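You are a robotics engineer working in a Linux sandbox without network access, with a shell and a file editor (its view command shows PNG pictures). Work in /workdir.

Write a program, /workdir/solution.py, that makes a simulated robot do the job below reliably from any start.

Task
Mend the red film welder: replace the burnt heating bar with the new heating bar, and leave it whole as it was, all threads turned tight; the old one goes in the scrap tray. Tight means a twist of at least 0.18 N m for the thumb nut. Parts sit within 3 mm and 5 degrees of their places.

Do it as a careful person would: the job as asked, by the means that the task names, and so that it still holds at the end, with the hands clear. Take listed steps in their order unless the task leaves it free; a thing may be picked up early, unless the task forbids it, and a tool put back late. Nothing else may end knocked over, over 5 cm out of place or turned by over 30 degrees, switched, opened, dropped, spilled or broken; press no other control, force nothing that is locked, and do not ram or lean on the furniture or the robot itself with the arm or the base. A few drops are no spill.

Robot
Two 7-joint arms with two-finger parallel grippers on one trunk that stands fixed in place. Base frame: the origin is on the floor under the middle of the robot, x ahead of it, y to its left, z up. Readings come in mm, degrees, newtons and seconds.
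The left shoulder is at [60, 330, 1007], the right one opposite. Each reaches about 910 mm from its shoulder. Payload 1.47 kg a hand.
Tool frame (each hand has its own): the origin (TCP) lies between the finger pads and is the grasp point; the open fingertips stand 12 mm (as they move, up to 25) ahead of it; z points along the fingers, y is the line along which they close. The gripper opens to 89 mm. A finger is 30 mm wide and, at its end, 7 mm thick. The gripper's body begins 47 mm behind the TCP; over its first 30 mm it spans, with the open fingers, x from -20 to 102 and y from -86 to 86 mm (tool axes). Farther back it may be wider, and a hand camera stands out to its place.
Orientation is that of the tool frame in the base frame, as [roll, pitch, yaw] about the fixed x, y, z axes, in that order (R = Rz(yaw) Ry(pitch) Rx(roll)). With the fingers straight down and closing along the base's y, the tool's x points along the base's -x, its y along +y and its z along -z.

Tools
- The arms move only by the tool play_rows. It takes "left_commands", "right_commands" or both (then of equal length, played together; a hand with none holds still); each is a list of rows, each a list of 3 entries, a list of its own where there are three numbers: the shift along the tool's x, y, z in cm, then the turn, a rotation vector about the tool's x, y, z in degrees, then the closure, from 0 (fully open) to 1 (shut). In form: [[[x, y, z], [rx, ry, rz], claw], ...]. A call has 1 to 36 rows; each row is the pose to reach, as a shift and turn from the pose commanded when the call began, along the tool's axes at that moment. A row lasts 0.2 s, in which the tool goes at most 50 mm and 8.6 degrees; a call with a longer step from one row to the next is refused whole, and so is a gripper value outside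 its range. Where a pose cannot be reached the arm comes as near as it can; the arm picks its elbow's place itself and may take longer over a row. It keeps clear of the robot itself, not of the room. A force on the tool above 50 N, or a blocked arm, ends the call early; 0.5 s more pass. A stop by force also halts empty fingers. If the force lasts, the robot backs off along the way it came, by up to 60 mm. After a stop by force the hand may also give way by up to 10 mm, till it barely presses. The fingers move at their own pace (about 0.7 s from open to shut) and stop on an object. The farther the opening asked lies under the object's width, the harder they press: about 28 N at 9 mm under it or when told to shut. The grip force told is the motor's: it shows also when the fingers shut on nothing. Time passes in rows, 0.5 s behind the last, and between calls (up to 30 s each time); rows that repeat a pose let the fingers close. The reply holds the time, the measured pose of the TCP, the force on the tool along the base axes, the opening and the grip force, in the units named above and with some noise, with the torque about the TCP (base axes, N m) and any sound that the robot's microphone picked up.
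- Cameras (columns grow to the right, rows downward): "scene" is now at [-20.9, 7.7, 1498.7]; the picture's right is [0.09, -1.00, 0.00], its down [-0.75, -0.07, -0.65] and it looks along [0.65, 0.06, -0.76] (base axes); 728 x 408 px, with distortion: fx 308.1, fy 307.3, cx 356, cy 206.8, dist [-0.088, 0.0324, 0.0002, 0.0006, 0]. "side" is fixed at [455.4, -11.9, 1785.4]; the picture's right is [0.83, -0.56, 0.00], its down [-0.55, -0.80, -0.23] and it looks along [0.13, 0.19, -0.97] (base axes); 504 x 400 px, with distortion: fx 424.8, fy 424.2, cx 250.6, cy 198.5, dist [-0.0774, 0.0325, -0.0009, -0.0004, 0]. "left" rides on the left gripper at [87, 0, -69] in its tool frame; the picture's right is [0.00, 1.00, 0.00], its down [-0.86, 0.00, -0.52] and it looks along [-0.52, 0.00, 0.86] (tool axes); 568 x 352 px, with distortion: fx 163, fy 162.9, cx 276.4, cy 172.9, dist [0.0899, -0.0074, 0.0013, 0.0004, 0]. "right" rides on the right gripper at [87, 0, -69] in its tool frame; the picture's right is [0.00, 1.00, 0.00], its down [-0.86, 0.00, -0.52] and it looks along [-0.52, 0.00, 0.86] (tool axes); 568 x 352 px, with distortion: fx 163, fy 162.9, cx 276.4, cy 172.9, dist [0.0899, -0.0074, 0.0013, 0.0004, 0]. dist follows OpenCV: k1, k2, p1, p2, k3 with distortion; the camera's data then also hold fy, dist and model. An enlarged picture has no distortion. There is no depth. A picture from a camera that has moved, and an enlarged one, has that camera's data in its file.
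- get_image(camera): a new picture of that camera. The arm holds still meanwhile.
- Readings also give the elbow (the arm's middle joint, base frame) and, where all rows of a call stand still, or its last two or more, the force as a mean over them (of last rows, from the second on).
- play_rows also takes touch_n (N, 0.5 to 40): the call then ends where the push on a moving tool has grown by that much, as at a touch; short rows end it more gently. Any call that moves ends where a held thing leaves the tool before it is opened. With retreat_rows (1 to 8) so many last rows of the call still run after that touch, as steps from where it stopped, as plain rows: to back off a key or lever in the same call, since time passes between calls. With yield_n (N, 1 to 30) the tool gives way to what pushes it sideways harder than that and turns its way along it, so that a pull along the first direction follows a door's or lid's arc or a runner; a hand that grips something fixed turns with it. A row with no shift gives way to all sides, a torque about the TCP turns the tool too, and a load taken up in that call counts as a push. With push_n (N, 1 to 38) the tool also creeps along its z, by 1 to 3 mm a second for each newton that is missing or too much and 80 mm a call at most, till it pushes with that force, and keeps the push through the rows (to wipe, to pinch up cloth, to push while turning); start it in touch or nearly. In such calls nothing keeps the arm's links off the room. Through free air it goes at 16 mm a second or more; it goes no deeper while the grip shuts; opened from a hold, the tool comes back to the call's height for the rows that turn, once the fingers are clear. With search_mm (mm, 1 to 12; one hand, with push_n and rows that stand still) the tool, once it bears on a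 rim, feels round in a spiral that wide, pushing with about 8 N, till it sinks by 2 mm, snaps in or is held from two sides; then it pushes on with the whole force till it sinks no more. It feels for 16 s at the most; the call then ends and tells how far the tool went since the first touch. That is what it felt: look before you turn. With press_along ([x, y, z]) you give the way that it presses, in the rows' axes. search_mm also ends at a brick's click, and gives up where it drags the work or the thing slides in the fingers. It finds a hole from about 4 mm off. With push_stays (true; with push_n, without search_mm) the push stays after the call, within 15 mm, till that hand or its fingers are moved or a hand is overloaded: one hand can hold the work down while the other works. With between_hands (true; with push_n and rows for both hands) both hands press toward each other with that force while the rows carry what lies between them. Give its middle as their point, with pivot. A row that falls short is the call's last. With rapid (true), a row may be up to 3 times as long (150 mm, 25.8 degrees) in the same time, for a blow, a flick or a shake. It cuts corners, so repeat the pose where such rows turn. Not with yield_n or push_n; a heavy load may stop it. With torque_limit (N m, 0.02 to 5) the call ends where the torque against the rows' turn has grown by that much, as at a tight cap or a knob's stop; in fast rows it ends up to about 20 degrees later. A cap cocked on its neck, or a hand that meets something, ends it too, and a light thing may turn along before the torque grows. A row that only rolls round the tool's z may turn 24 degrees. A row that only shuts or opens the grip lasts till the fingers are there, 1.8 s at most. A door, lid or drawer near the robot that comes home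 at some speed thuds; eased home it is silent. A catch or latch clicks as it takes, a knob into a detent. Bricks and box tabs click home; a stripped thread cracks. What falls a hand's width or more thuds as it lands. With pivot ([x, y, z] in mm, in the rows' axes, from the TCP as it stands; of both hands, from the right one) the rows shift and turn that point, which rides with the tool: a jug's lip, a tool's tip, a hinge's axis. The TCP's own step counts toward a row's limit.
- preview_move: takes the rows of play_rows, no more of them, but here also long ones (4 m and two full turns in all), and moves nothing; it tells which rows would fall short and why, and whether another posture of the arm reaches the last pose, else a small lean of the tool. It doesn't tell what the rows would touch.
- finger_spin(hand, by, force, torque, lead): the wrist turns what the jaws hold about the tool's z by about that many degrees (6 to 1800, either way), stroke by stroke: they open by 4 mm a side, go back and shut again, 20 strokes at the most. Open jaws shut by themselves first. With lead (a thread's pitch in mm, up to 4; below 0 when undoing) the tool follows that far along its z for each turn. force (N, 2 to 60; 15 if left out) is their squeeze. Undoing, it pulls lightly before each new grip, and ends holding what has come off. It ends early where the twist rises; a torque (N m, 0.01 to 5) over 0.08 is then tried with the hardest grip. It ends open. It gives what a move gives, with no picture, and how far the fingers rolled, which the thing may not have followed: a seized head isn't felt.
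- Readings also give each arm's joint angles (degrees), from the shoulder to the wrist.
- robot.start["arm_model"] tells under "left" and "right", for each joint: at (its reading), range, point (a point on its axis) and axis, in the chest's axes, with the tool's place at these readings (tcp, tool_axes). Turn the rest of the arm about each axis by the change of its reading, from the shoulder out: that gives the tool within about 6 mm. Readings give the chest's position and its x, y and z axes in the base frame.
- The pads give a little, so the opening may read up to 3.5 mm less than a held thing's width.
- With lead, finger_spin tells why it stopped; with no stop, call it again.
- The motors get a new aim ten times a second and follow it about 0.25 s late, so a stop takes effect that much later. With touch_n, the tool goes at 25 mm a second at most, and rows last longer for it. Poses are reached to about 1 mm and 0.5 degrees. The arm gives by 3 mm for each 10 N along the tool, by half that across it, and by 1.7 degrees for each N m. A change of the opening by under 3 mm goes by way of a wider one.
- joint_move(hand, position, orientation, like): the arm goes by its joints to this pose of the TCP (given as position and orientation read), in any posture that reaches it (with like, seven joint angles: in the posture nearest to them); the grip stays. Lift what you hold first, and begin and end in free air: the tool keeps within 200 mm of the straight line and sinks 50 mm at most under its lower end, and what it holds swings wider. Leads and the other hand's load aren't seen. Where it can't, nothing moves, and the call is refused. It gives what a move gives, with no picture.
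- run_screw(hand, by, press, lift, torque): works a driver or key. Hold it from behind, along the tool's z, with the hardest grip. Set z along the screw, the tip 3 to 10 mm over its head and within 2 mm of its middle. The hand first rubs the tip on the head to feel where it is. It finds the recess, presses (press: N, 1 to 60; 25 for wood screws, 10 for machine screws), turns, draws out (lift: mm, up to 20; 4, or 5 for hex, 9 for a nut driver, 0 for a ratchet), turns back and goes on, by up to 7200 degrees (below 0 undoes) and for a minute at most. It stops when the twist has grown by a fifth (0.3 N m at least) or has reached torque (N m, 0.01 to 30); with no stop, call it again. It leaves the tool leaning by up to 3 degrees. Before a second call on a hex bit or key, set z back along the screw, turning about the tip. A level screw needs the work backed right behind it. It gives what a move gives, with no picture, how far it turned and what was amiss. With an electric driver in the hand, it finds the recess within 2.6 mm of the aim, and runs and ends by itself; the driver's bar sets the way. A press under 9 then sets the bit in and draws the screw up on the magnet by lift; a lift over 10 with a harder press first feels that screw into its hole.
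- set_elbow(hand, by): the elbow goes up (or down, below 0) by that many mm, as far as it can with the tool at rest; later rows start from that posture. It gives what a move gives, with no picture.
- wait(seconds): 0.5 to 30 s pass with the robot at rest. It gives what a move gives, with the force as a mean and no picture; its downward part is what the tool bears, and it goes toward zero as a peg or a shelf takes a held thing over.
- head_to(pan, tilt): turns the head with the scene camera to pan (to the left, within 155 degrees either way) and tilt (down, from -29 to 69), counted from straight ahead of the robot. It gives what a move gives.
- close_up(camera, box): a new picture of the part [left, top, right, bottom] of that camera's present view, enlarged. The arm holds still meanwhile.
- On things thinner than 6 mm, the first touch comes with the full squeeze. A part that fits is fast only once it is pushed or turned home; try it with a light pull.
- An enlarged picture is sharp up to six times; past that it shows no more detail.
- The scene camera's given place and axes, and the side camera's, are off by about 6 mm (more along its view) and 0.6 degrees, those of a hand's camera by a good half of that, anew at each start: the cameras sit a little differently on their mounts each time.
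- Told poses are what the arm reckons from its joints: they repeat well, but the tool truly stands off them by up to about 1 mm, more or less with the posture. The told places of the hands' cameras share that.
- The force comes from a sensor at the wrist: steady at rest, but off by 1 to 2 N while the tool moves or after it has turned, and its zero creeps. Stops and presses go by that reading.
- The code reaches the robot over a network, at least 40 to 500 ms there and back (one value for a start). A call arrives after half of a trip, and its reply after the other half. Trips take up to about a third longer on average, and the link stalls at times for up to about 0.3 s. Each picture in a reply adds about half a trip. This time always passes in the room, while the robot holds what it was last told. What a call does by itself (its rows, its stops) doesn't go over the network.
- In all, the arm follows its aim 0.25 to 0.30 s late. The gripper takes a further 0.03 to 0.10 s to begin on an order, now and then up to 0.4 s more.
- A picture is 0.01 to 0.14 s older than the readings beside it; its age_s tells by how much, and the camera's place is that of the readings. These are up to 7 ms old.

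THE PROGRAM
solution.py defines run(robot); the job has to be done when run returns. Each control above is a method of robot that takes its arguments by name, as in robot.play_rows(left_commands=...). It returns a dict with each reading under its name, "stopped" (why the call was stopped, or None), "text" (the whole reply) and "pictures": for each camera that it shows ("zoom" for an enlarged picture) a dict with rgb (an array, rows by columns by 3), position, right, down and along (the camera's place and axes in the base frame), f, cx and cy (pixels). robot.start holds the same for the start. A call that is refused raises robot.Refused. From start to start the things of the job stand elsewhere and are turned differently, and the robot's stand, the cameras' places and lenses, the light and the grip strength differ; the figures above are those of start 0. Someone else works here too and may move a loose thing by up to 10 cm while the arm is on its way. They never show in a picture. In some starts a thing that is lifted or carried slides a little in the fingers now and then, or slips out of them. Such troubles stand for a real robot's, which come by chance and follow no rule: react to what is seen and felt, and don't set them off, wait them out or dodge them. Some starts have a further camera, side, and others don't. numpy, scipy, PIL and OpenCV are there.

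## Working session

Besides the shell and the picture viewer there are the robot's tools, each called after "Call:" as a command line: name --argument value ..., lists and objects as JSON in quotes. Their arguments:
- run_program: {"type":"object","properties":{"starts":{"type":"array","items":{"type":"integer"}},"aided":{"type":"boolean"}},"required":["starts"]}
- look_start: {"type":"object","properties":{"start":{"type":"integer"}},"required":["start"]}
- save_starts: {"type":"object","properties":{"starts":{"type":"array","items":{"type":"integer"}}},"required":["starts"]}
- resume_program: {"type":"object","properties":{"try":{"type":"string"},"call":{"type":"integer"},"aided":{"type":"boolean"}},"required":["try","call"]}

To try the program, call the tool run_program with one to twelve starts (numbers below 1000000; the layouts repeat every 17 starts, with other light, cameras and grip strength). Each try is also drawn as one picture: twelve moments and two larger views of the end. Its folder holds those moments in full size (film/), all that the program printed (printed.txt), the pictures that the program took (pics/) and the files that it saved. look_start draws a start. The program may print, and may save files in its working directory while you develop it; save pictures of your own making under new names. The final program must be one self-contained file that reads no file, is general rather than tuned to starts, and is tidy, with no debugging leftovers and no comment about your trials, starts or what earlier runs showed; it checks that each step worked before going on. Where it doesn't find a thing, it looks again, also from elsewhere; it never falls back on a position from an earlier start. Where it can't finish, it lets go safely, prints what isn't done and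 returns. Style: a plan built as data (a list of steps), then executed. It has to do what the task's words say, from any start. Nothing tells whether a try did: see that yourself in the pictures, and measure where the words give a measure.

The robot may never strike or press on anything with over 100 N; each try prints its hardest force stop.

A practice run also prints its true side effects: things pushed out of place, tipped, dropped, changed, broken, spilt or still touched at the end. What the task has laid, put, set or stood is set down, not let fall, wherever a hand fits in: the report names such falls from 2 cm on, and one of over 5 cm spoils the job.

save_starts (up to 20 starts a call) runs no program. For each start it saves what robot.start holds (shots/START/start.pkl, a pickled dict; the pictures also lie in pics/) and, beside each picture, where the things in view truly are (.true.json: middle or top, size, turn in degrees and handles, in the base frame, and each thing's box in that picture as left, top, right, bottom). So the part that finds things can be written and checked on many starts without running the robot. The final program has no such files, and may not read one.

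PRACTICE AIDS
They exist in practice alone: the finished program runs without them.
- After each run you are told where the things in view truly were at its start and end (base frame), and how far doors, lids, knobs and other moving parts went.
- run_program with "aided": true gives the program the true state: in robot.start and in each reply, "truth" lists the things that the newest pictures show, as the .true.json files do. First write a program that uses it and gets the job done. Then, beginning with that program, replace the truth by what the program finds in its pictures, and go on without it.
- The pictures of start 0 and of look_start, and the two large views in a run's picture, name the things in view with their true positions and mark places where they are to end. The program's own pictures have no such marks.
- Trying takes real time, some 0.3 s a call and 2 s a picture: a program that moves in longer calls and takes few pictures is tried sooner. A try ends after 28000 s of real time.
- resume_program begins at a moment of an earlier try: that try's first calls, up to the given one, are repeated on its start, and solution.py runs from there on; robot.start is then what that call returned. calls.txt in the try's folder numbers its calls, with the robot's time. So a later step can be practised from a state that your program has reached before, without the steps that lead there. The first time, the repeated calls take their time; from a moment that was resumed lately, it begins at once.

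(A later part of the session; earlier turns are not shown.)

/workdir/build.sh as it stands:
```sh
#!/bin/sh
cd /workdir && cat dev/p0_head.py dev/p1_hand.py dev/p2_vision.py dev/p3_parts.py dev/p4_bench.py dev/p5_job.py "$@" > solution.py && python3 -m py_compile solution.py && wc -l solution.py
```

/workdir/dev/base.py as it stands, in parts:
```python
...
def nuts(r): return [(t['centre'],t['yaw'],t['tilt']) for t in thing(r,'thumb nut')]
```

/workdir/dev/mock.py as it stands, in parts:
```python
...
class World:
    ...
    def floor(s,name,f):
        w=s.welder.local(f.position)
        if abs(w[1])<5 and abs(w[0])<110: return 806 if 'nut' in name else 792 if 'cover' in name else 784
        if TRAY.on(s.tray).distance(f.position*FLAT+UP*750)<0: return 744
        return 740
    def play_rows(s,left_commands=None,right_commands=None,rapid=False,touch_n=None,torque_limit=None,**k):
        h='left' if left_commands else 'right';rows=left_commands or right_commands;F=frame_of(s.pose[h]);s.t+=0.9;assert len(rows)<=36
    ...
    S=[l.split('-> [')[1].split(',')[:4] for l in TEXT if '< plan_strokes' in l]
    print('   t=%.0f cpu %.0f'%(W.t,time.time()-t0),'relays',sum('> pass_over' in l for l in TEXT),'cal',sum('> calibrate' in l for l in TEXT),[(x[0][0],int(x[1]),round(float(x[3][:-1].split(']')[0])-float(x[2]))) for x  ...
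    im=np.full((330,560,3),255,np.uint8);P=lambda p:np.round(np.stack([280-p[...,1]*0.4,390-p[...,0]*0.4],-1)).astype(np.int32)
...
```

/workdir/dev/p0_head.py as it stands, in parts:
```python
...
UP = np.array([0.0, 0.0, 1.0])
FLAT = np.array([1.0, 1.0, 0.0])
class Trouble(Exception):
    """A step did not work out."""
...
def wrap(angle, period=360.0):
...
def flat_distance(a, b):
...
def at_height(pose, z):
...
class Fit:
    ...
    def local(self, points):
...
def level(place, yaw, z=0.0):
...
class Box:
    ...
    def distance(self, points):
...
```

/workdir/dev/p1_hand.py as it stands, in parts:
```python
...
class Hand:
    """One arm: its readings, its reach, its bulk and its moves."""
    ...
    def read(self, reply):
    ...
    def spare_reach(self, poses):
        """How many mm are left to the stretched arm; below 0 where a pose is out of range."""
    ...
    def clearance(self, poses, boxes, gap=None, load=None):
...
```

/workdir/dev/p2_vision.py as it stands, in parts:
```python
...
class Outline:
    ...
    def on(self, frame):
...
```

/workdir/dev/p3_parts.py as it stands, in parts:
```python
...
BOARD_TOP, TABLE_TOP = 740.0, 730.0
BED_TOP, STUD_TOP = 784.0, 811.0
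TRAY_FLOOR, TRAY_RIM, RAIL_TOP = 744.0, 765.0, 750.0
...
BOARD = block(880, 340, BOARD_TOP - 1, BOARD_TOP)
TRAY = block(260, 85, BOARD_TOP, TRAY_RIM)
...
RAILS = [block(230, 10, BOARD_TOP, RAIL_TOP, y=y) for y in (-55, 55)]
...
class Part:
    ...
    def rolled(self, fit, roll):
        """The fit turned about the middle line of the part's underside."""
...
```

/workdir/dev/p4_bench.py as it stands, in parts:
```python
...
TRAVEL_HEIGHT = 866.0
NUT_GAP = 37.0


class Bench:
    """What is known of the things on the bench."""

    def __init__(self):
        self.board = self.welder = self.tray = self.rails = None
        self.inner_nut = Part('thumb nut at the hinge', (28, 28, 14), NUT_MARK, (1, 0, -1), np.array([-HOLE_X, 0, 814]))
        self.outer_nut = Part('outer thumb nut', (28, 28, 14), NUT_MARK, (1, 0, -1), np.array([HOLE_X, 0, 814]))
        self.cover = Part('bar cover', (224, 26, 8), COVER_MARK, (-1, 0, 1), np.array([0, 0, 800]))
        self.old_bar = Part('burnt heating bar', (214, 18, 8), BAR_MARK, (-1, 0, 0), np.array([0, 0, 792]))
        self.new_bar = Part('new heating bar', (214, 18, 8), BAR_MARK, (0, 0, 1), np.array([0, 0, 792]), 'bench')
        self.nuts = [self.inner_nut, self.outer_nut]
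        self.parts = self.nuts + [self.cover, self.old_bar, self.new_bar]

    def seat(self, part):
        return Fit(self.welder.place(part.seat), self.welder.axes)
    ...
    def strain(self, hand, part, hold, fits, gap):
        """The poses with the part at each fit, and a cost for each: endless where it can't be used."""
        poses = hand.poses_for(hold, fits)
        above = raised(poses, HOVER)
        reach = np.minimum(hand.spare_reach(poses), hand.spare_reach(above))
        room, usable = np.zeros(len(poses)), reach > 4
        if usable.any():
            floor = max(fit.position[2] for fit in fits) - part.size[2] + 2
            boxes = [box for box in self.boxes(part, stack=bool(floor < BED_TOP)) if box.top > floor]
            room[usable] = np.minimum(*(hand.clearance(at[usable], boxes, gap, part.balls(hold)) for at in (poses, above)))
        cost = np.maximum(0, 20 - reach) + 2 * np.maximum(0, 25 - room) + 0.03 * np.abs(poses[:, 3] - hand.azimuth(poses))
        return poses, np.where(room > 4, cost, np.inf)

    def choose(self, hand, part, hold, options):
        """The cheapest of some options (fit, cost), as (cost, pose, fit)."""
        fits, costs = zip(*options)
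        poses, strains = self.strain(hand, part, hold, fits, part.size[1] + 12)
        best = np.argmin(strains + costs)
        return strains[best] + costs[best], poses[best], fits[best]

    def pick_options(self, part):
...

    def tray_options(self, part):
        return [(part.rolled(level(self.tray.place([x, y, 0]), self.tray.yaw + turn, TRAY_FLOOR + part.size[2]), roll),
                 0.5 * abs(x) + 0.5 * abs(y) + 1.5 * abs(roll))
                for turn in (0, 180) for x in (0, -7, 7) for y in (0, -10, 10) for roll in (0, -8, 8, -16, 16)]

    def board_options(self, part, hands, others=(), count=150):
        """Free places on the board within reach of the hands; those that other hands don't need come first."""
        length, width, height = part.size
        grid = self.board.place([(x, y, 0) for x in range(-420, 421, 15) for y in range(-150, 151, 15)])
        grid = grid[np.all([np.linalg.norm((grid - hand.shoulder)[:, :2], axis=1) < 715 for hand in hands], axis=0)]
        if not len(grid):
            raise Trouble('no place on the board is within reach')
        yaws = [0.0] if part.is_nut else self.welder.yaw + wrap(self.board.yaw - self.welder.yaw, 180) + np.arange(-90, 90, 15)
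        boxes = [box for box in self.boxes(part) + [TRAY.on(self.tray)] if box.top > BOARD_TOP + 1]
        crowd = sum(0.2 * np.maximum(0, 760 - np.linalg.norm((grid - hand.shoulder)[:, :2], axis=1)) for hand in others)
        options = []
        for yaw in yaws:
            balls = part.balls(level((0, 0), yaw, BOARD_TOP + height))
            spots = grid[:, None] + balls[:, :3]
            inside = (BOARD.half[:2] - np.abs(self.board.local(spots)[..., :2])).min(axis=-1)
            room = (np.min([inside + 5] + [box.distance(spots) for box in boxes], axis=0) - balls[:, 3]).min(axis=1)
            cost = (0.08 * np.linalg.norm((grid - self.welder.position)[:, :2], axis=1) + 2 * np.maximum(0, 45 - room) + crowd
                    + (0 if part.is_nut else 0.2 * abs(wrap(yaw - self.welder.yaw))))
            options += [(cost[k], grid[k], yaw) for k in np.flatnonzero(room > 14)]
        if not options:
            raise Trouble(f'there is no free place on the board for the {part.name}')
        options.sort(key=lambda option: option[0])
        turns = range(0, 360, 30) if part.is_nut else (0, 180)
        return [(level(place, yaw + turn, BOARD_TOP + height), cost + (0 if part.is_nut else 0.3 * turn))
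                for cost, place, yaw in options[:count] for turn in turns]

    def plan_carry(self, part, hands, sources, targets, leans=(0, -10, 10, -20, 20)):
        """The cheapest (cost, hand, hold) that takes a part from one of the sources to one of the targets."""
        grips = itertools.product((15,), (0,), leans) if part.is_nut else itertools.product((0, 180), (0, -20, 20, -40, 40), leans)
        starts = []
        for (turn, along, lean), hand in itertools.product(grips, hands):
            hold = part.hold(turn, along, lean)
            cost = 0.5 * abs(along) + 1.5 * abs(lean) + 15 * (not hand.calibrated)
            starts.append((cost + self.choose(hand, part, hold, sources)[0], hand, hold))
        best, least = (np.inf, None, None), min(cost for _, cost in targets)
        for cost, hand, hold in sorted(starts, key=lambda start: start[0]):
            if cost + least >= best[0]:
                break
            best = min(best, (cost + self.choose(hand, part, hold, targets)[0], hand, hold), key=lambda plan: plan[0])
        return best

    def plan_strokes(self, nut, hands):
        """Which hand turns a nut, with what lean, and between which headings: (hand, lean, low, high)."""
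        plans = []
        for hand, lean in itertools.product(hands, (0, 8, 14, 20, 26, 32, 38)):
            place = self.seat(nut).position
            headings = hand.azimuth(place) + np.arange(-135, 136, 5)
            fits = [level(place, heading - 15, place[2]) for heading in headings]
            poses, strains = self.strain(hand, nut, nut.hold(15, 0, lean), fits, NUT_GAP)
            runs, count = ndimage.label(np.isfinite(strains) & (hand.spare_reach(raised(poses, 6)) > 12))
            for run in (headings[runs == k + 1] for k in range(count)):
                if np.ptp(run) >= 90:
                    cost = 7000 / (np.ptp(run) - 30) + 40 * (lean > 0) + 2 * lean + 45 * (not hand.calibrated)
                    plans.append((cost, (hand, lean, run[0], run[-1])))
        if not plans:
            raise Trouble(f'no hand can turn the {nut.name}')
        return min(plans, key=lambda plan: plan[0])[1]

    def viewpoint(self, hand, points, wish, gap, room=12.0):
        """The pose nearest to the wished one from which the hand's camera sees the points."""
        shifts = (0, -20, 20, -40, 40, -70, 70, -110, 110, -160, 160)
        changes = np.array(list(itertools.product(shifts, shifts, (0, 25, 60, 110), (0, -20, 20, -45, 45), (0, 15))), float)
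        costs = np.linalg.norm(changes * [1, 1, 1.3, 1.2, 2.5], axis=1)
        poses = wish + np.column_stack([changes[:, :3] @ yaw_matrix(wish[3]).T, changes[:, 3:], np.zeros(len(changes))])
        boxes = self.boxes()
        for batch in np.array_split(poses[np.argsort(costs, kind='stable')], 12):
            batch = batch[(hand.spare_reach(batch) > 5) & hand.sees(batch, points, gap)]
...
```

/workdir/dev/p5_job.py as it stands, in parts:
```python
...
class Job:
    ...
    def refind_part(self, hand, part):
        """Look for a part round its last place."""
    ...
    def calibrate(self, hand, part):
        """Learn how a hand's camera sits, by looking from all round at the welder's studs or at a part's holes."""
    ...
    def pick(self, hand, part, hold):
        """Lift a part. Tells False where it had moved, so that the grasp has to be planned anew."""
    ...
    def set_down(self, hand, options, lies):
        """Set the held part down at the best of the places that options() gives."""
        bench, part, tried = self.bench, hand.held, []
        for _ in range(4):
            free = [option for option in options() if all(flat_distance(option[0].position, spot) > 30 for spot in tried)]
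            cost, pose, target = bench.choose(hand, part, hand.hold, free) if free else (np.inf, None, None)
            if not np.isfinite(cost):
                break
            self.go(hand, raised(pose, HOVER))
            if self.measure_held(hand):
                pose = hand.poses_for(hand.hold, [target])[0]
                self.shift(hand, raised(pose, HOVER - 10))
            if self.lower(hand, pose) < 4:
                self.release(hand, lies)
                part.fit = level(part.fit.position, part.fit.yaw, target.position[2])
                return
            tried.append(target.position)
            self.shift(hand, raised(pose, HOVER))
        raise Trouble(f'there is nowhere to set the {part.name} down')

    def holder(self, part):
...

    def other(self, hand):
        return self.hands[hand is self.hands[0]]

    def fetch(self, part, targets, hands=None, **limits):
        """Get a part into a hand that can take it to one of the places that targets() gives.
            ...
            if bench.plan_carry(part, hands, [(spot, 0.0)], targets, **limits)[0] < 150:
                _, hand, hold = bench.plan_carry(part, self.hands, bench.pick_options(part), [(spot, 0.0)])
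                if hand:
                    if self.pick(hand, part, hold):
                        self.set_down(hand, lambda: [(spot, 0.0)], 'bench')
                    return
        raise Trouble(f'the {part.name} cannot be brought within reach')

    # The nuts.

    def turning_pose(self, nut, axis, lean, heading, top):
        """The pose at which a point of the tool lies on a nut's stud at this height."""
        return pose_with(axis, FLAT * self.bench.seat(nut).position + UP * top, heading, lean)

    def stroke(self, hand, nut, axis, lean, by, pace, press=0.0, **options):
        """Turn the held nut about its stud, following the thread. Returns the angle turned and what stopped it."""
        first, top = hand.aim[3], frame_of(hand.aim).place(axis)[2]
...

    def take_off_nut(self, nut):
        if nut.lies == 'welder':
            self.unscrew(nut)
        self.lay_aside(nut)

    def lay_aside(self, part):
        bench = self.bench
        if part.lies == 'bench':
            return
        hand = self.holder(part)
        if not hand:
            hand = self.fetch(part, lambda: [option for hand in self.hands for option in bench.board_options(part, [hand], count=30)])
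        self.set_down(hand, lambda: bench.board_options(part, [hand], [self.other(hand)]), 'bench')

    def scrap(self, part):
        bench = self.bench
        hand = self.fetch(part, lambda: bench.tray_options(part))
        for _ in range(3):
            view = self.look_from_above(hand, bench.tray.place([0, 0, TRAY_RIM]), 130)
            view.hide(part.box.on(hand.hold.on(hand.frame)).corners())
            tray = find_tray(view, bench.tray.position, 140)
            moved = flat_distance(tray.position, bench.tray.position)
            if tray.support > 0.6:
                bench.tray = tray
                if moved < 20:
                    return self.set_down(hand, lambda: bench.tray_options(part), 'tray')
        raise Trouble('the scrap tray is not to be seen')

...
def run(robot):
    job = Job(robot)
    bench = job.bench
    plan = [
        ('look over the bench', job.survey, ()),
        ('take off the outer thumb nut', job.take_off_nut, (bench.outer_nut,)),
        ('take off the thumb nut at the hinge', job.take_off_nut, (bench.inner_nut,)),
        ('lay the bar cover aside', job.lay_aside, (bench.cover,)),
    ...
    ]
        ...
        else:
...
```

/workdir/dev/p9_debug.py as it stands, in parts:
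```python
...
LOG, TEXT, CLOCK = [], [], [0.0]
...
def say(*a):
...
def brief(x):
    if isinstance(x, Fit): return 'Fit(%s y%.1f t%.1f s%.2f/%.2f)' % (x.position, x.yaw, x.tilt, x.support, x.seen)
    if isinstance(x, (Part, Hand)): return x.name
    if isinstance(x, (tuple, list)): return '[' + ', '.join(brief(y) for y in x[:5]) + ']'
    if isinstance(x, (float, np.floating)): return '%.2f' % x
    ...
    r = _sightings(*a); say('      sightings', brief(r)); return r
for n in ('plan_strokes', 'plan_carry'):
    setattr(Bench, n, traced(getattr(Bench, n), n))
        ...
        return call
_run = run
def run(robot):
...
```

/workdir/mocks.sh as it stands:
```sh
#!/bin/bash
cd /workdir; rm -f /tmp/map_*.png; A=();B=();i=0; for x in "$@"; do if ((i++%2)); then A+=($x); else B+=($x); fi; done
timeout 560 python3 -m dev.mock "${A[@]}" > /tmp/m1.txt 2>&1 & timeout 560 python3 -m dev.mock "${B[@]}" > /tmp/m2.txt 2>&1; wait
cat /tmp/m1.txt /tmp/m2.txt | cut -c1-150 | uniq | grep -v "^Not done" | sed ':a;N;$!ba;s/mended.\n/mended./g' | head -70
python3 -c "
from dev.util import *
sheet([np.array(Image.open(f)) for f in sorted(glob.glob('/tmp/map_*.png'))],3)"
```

View /workdir/v/a.png

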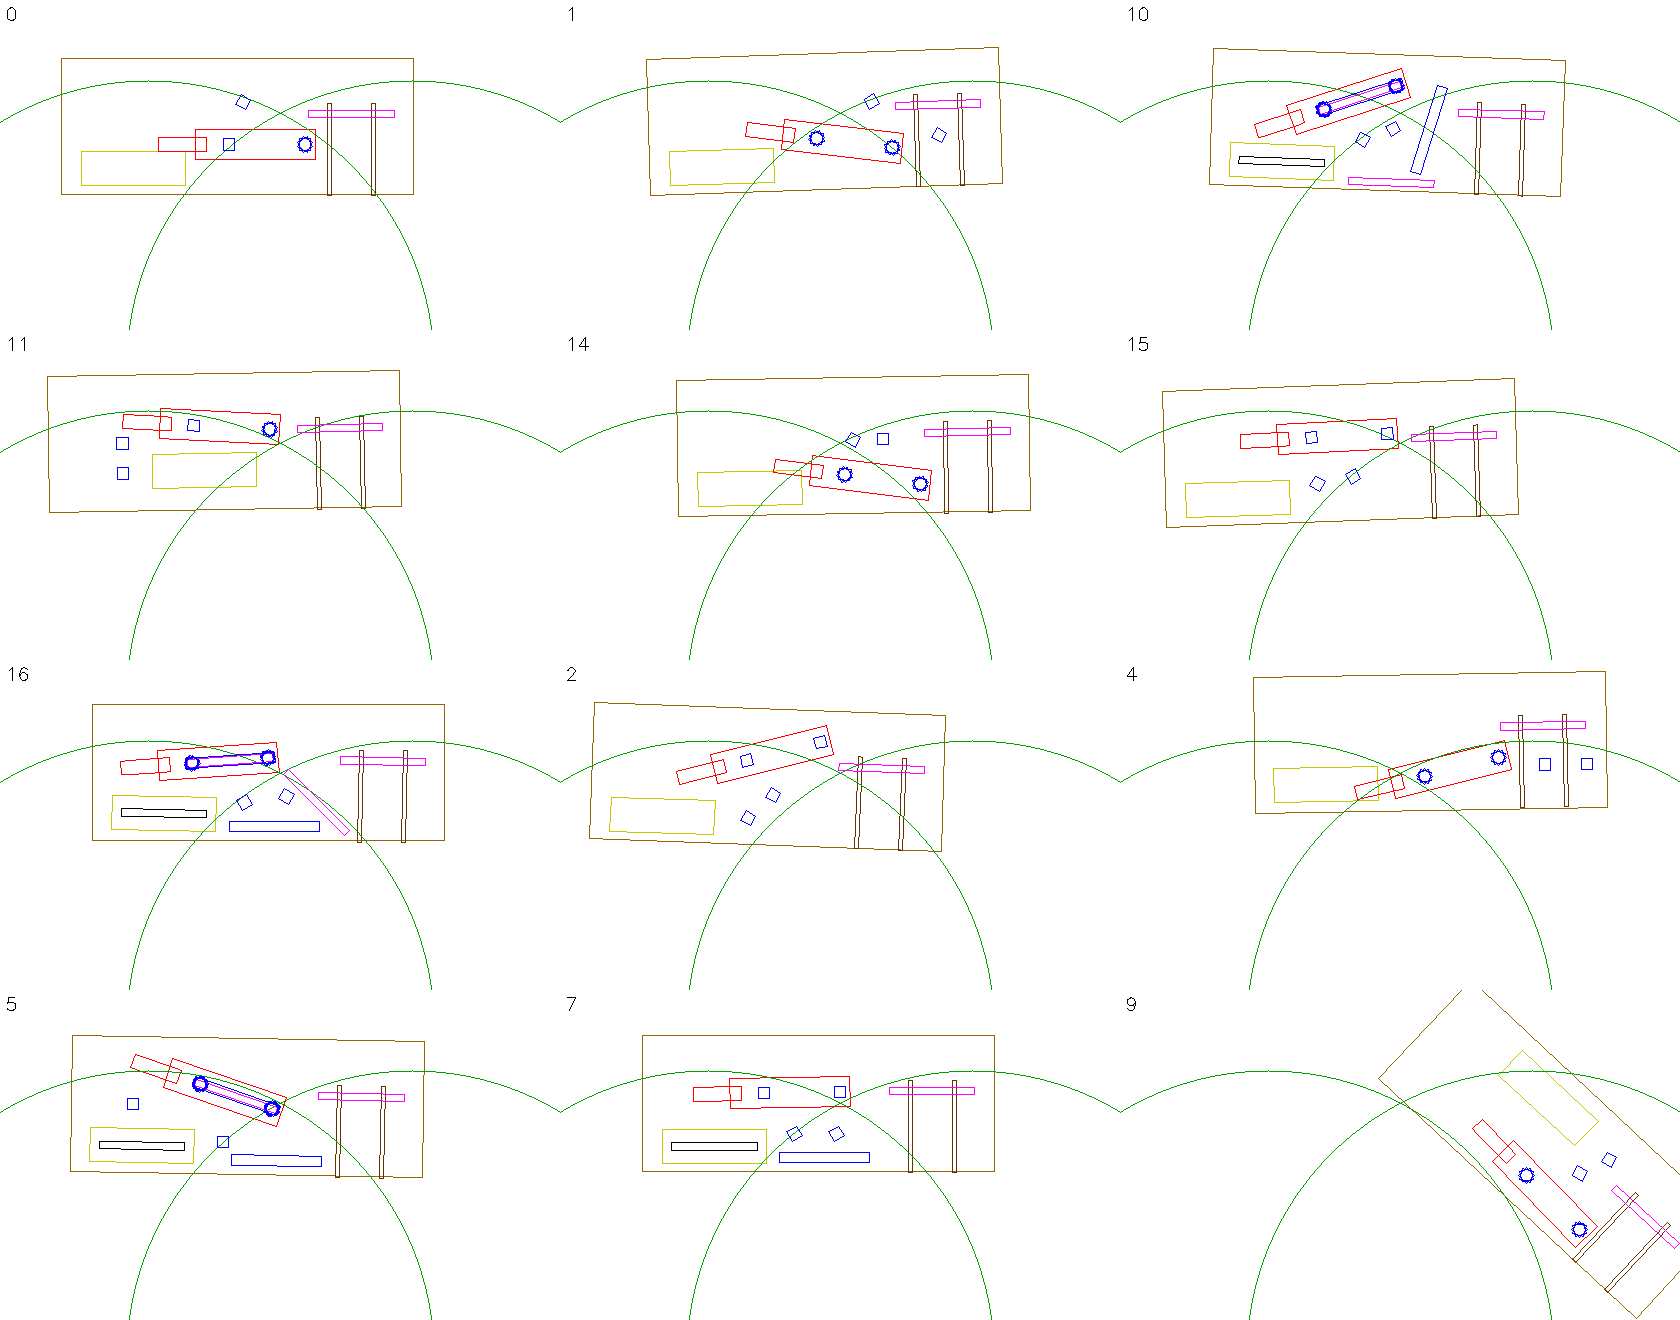

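```bash
cd /workdir && python3 - <<'E'
s=open('dev/p4_bench.py').read()
a=s.index('    def tray_options');b=s.index('    def plan_carry')
s=s[:a]+'''    def tray_options(self, part):
        return [(part.rolled(level(self.tray.place([x, y, 0]), self.tray.yaw + turn, TRAY_FLOOR + part.size[2]), roll),
                 0.5 * abs(x) + 0.5 * abs(y) + 1.2 * abs(roll))
                for turn in (0, 180) for x in (0, -7, 7) for y in (0, -9, 9, -18, 18) for roll in range(-32, 33, 8)]

    def free_options(self, part, hands, count=100):
        """Free places on the board or across the rails that all these hands may reach, the best first."""
        along = self.welder.yaw + wrap(self.board.yaw - self.welder.yaw, 180)
        grid = self.board.place([(x, y, BOARD_TOP) for x in range(-420, 421, 15) for y in range(-150, 151, 15)])
        layers = [(grid, yaw) for yaw in ([along] if part.is_nut else along + np.arange(-90, 90, 15))]
        if self.rails and not part.is_nut:
            grid = self.rails.place([(x, y, RAIL_TOP) for x in range(-50, 51, 10) for y in range(-30, 31, 10)])
            layers.append((grid, along + wrap(self.rails.yaw + 90 - along, 180)))
        boxes = self.boxes(part) + [TRAY.on(self.tray)]
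        kept = [other.box.on(fit) for other, fit in self.kept.items() if part in self.parts[:3] and other is not part]
        options = []
        for grid, yaw in layers:
            balls = part.balls(level((0, 0), yaw, part.size[2]))
            spots = grid[:, None] + balls[:, :3]
            inside = (BOARD.half[:2] - np.abs(self.board.local(spots)[..., :2])).min(axis=-1) + 5
            near = [inside] + [box.distance(spots) for box in boxes if box.top > grid[0, 2] + 1]
            room = (np.min(near, axis=0) - balls[:, 3]).min(axis=1)
            far = np.max([np.linalg.norm((grid - hand.shoulder)[:, :2], axis=1) for hand in hands], axis=0)
            cost = (0.08 * np.linalg.norm((grid - self.welder.position)[:, :2], axis=1) + 2 * np.maximum(0, 40 - room)
                    + 0.7 * np.maximum(0, far - 670) + 0.2 * abs(yaw - along))
            for box in kept:
                cost += 6 * np.maximum(0, 35 - (box.distance(spots) - balls[:, 3]).min(axis=1))
            options += [(cost[k], grid[k], yaw) for k in np.flatnonzero((room > 12) & (far < 820))]
        options.sort(key=lambda option: option[0])
        turns = range(0, 360, 30) if part.is_nut else (0, 180)
        return [(level(place, yaw + turn, place[2] + part.size[2]), cost + (0 if part.is_nut else 0.3 * turn))
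                for cost, place, yaw in options[:count] for turn in turns]

    def parking_options(self, part, hands):
        return [option for hand in hands for option in self.free_options(part, [hand], 60)]

'''+s[b:]
a=s.index('    def plan_carry');b=s.index('    def plan_strokes')
s=s[:a]+'''    def plan_carry(self, part, hands, sources, targets, leans=(0, -10, 10, -20, 20)):
        """The cheapest way for one hand to take a part from one of the sources to one of the targets."""
        grips = itertools.product(*(((15,), (0,), leans) if part.is_nut else ((0, 180), (0, -20, 20, -40, 40), leans)))
        starts, best = [], Carry(np.inf)
        for (turn, along, lean), hand in itertools.product(grips, hands if targets else ()):
            hold = part.hold(turn, along, lean)
            cost = 0.5 * abs(along) + 1.5 * abs(lean) + 15 * (not hand.calibrated)
            starts.append(Carry(cost + self.choose(hand, part, hold, sources)[0], hand, hold))
        for start in sorted(starts, key=lambda start: start.cost):
            if start.cost + min(cost for _, cost in targets) >= best.cost:
                break
            cost, _, target = self.choose(start.hand, part, start.hold, targets)
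            if start.cost + cost < best.cost:
                best = Carry(start.cost + cost, start.hand, start.hold, target)
        return best

    def plan_fetch(self, part, hands, takers, targets, **limits):
        """The first carry of a part toward a target for one of the takers.

        Where that is easier, the part is first set down between the hands and then taken anew.
        """
        sources = self.pick_options(part)
        best = self.plan_carry(part, takers, sources, targets, **limits)
        if best.cost < RELAY_COST + 30:
            return best
        spots = self.free_options(part, hands, 30) + self.free_options(part, takers[:1], 5)
        for spot, cost in sorted(spots, key=lambda option: option[1])[:RELAY_SPOTS]:
            cost += RELAY_COST
            if cost < best.cost:
                cost += self.plan_carry(part, takers, [(spot, 0.0)], targets, **limits).cost
            if cost < best.cost:
                first = self.plan_carry(part, hands, sources, [(spot, cost)])
                if first.cost < best.cost:
                    best = Carry(first.cost, first.hand, first.hold, spot, relay=True)
        return best

    def keep_room(self, hands):
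        """Keep places for the long parts that are still to be moved, so that others are not laid there."""
        self.kept = {}
        for bar, targets in ((self.new_bar, self.seat_options), (self.old_bar, self.tray_options)):
            carry = self.plan_fetch(bar, hands, hands, targets(bar))
            if carry.relay:
                self.kept[bar] = carry.target
        cover = self.cover
        carry = self.plan_carry(cover, hands, self.pick_options(cover), self.parking_options(cover, hands))
        if carry.hand:
            self.kept[cover] = carry.target

'''+s[b:]
s=s.replace('''NUT_GAP = 37.0

''','''NUT_GAP = 37.0
RELAY_COST, RELAY_SPOTS = 30.0, 16


@dataclass
class Carry:
    """A planned grasp with the place it leads to; in a relay that is a place from which the part is taken anew."""
    cost: float
    hand: Hand = None
    hold: Fit = None
    target: Fit = None
    relay: bool = False

''')
s=s.replace("        self.parts = self.nuts + [self.cover, self.old_bar, self.new_bar]\n","        self.parts = self.nuts + [self.cover, self.old_bar, self.new_bar]\n        self.kept = {}\n")
s=s.replace('''        fits, costs = zip(*options)
''','''        if not options:
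            return np.inf, None, None
        fits, costs = zip(*options)
''')
s=s.replace("floor = max(fit.position[2] for fit in fits) - part.size[2] + 2\n            boxes = [box for box in self.boxes(part, stack=bool(floor < BED_TOP)) if box.top > floor]\n            room[usable] = np.minimum(*(hand.clearance(at[usable], boxes, gap, part.balls(hold)) for at in (poses, above)))\n",
 "XX")
a=s.index("        if usable.any():");b=s.index("        cost = np.maximum(0, 20 - reach)")
s=s[:a]+'''        floors = np.round([fit.place([0, 0, -part.size[2]])[2] for fit in fits])
        for floor in set(floors[usable]):
            these = usable & (floors == floor)
            boxes = [box for box in self.boxes(part, stack=bool(floor < BED_TOP - 2)) if box.top > floor + 2]
            room[these] = np.minimum(*(hand.clearance(at[these], boxes, gap, part.balls(hold)) for at in (poses, above)))
'''+s[b:]
open('dev/p4_bench.py','w').write(s)

s=open('dev/p5_job.py').read()
a=s.index('    def other(');b=s.index('    # The nuts.')
s=s[:a]+'''    def fetch(self, part, targets, takers=None, **limits):
        """Get a part into a hand that can take it to one of the places that targets() gives."""
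        bench, takers = self.bench, takers or self.hands
        for _ in range(8):
            if self.holder(part):
                return self.holder(part)
            if part.lies == 'lost':
                self.refind_part(min(self.hands, key=lambda hand: flat_distance(hand.shoulder, part.fit.position)), part)
            carry = bench.plan_fetch(part, self.hands, takers, targets(), **limits)
            if not carry.hand:
                raise Trouble(f'the {part.name} is out of reach')
            if self.pick(carry.hand, part, carry.hold) and carry.relay:
                self.set_down(carry.hand, lambda: [(carry.target, 0.0)] + bench.free_options(part, self.hands, 30), 'bench')
        raise Trouble(f'the {part.name} could not be picked up')

'''+s[b:]
a=s.index('        hand = self.holder(part)\n        if not hand:');b=s.index('    def scrap(')
s=s[:a]+'''        hand = self.fetch(part, lambda: bench.parking_options(part, self.hands))
        self.set_down(hand, lambda: bench.parking_options(part, [hand]), 'bench')

'''+s[b:]
s=s.replace("bench.choose(hand, part, hand.hold, free) if free else (np.inf, None, None)","bench.choose(hand, part, hand.hold, free)")
s=s.replace('''    def take_off_nut(self, nut):''','''    def prepare(self):
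        bench = self.bench
        hand = bench.plan_strokes(bench.outer_nut, self.hands)[0]
        self.calibrate(hand, bench.outer_nut)
        bench.keep_room(self.hands)

    def take_off_nut(self, nut):''')
s=s.replace("""        ('take off the outer thumb nut'""","""        ('look closely at the welder', job.prepare, ()),
        ('take off the outer thumb nut'""")
open('dev/p5_job.py','w').write(s)
s=open('dev/p9_debug.py').read()
s=s.replace("('plan_strokes', 'plan_carry')","('plan_strokes', 'plan_fetch')").replace("    if isinstance(x, (Part, Hand)): return x.name\n    if isinstance(x, (tuple, list)): return '['","    if isinstance(x, Carry): return 'Carry(%.0f %s hold %s to %s %s)' % (x.cost, brief(x.hand), brief(x.hold), brief(x.target), 'RELAY' * x.relay)\n    if isinstance(x, list) and x and isinstance(x[0], tuple) and len(x) > 5: return 'options'\n    if isinstance(x, (Part, Hand)): return x.name\n    if isinstance(x, (tuple, list)): return '['")
s=s.replace("_run = run","""_route = Hand.route
def route(self, goal, *a):
    try: return _route(self, goal, *a)
    except Trouble:
        P = np.array([self.aim, goal, at_height(self.aim, max(866, self.aim[2])), at_height(goal, max(866, goal[2]))]); say('route', P.tolist(), self.spare_reach(P), self.clearance(P, a[0])); raise
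Hand.route = route
_run = run""")
open('dev/p9_debug.py','w').write(s)
s=open('dev/mock.py').read()
s=s.replace("sum('> pass_over' in l for l in TEXT)","sum('RELAY' in l for l in TEXT)").replace("        return 740\n","        if RAILS[0].on(s.rails).distance(s.rails.place([0,-55,745])*0+f.position*FLAT+UP*745)<100 and abs(s.rails.local(f.position)[1])<45 and 'nut' not in name: return 750\n        return 740\n")
open('dev/mock.py','w').write(s)
E
./mocks.sh 0 1 2 4 7 9 11 14 15 10 16 5; grep -h -m1 " route " /tmp/mock[0-9]*.txt | sed -E 's/([0-9]\.[0-9])[0-9]+/\1/g' | cut -c1-330
```

```text
===== 1 The welder is mended.   t=723 cpu 57 relays 1 cal 2 [('l', 0, 210), ('r', 0, 270)]
===== 4 The welder is mended.   t=679 cpu 77 relays 0 cal 2 [('r', 0, 185), ('r', 0, 270)]
===== 9 The welder is mended.   t=678 cpu 20 relays 0 cal 1 [('r', 0, 145), ('r', 0, 270)]
===== 14 lay the bar cover aside: the left hand has no free way
lay the bar cover aside: the left hand has no free way
   t=312 cpu 74 relays 0 cal 2 [('r', 0, 270), ('r', 0, 155)]
===== 10 take off the outer thumb nut: the left hand has no free way
take off the outer thumb nut: the left hand has no free way
   t=282 cpu 73 relays 1 cal 1 [('l', 32, 110), ('l', 32, 110)]
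===== 5 The welder is mended.   t=670 cpu 45 relays 0 cal 2 [('l', 0, 185), ('l', 0, 270)]
===== 0 The welder is mended.   t=656 cpu 54 relays 0 cal 2 [('l', 0, 215), ('l', 0, 270)]
===== 2 take off the thumb nut at the hinge: the left hand has no free way
take off the thumb nut at the hinge: the left hand has no free way
   t=355 cpu 53 relays 0 cal 1 [('l', 26, 110), ('l', 0, 215)]
===== 7 take off the thumb nut at the hinge: the left hand has no free way
take off the thumb nut at the hinge: the left hand has no free way
   t=356 cpu 65 relays 1 cal 1 [('l', 20, 130), ('l', 0, 205)]
===== 11 The welder is mended.   t=809 cpu 50 relays 0 cal 1 [('l', 0, 200), ('l', 20, 140)]
===== 15 take off the thumb nut at the hinge: the left hand has no free way
take off the thumb nut at the hinge: the left hand has no free way
   t=356 cpu 74 relays 1 cal 1 [('l', 8, 130), ('l', 0, 205)]
===== 16 screw on the outer thumb nut: the left hand has no free way
screw on the outer thumb nut: the left hand has no free way
   t=677 cpu 109 relays 3 cal 2 [('l', 20, 140), ('l', 20, 140)]
  281.8 route [[756.2, 10.3, 878.7, 3.0, 32.0, 0.0], [722.4, 349.9, 810.9, -47.0, 31.9, 0.0], [756.2, 10.3, 878.7, 3.0, 32.0, 0.0], [722.4, 349.9, 866.0, -47.0, 31.9, 0.0]] [ 61.6 136.7  61.6 134.5] [25.7 27.8  25.7  3.3]
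  311.4 route [[603.0, -105.0, 857.8, -97.0, 0.0, -2.8e-14], [697.0, 253.2, 805.8, -89.0, 0.0, 0.0], [603.0, -105.0, 866.0, -97.0, 0.0, -2.8e-14], [697.0, 253.2, 866.0, -89.0, 0.0, 0.0]] [21.4 81.3 20.1  73.3] [ 8.   30.   16.2  39.7]
  355.7 route [[707.0, 222.8, 874.9, 48.0, 0.0, 0.0], [701.4, 511.3, 806.8, 17.0, 0.0, 0.0], [707.0, 222.8, 874.9, 48.0, 0.0, 0.0], [701.4, 511.3, 866.0, 17.0, 0.0, 0.0]] [58.0 56.7 58.0 49.1] [26.1  32.   26.1  49.2]
  676.5 route [[718.3, 220.7, 866.8, -76.4, 0.0, 0.0], [692.2, 405.7, 810.4, -15.0, 19.9, 0.0], [718.3, 220.7, 866.8, -76.4, 0.0, 0.0], [692.2, 405.7, 866.0, -15.0, 19.9, 0.0]] [ 47.7 161.4  47.7 157.  ] [29.1 24.5  29.1 -1.3]
  355.3 route [[725.0, 234.1, 874.9, 59.0, 0.0, 0.0], [695.5, 511.7, 806.8, 13.0, 0.0, 0.0], [725.0, 234.1, 874.9, 59.0, 0.0, 0.0], [695.5, 511.7, 866.0, 13.0, 0.0, 0.0]] [42.1 62.1 42.1 54.5] [26.1  32.   26.1  40.4]
  356.1 route [[718.3, 190.9, 874.9, 46.0, 0.0, 0.0], [692.0, 445.0, 806.8, 14.9, 0.0, 0.0], [718.3, 190.9, 874.9, 46.0, 0.0, 0.0], [692.0, 445.0, 866.0, 14.9, 0.0, 0.0]] [41.0 80.5 41.0 72.6] [26.1  11.0 26.1  15.9]
```

```bash
cd /workdir; ls; wc -l dev/*.py; cat build.sh mocks.sh
```

```text
__pycache__
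build.sh
dev
mocks.sh
pics
runs
shots
solution.py
start0
tab.py
v
    44 dev/base.py
    22 dev/e1.py
    12 dev/lib.py
    96 dev/mock.py
    13 dev/mont.py
    14 dev/old_p3.py
   145 dev/p0_head.py
   219 dev/p1_hand.py
   377 dev/p2_vision.py
   126 dev/p3_parts.py
   208 dev/p4_bench.py
   578 dev/p5_job.py
    95 dev/p9_debug.py
    17 dev/t_bar.py
    44 dev/t_geo.py
    35 dev/t_nut.py
    22 dev/t_survey.py
    12 dev/util.py
  2079 total
#!/bin/sh
cd /workdir && cat dev/p0_head.py dev/p1_hand.py dev/p2_vision.py dev/p3_parts.py dev/p4_bench.py dev/p5_job.py "$@" > solution.py && python3 -m py_compile solution.py && wc -l solution.py
#!/bin/bash
cd /workdir; rm -f /tmp/map_*.png; A=();B=();i=0; for x in "$@"; do if ((i++%2)); then A+=($x); else B+=($x); fi; done
timeout 560 python3 -m dev.mock "${A[@]}" > /tmp/m1.txt 2>&1 & timeout 560 python3 -m dev.mock "${B[@]}" > /tmp/m2.txt 2>&1; wait
cat /tmp/m1.txt /tmp/m2.txt | cut -c1-150 | uniq | grep -v "^Not done" | sed ':a;N;$!ba;s/mended.\n/mended./g' | head -70
python3 -c "
from dev.util import *
sheet([np.array(Image.open(f)) for f in sorted(glob.glob('/tmp/map_*.png'))],3)"
```

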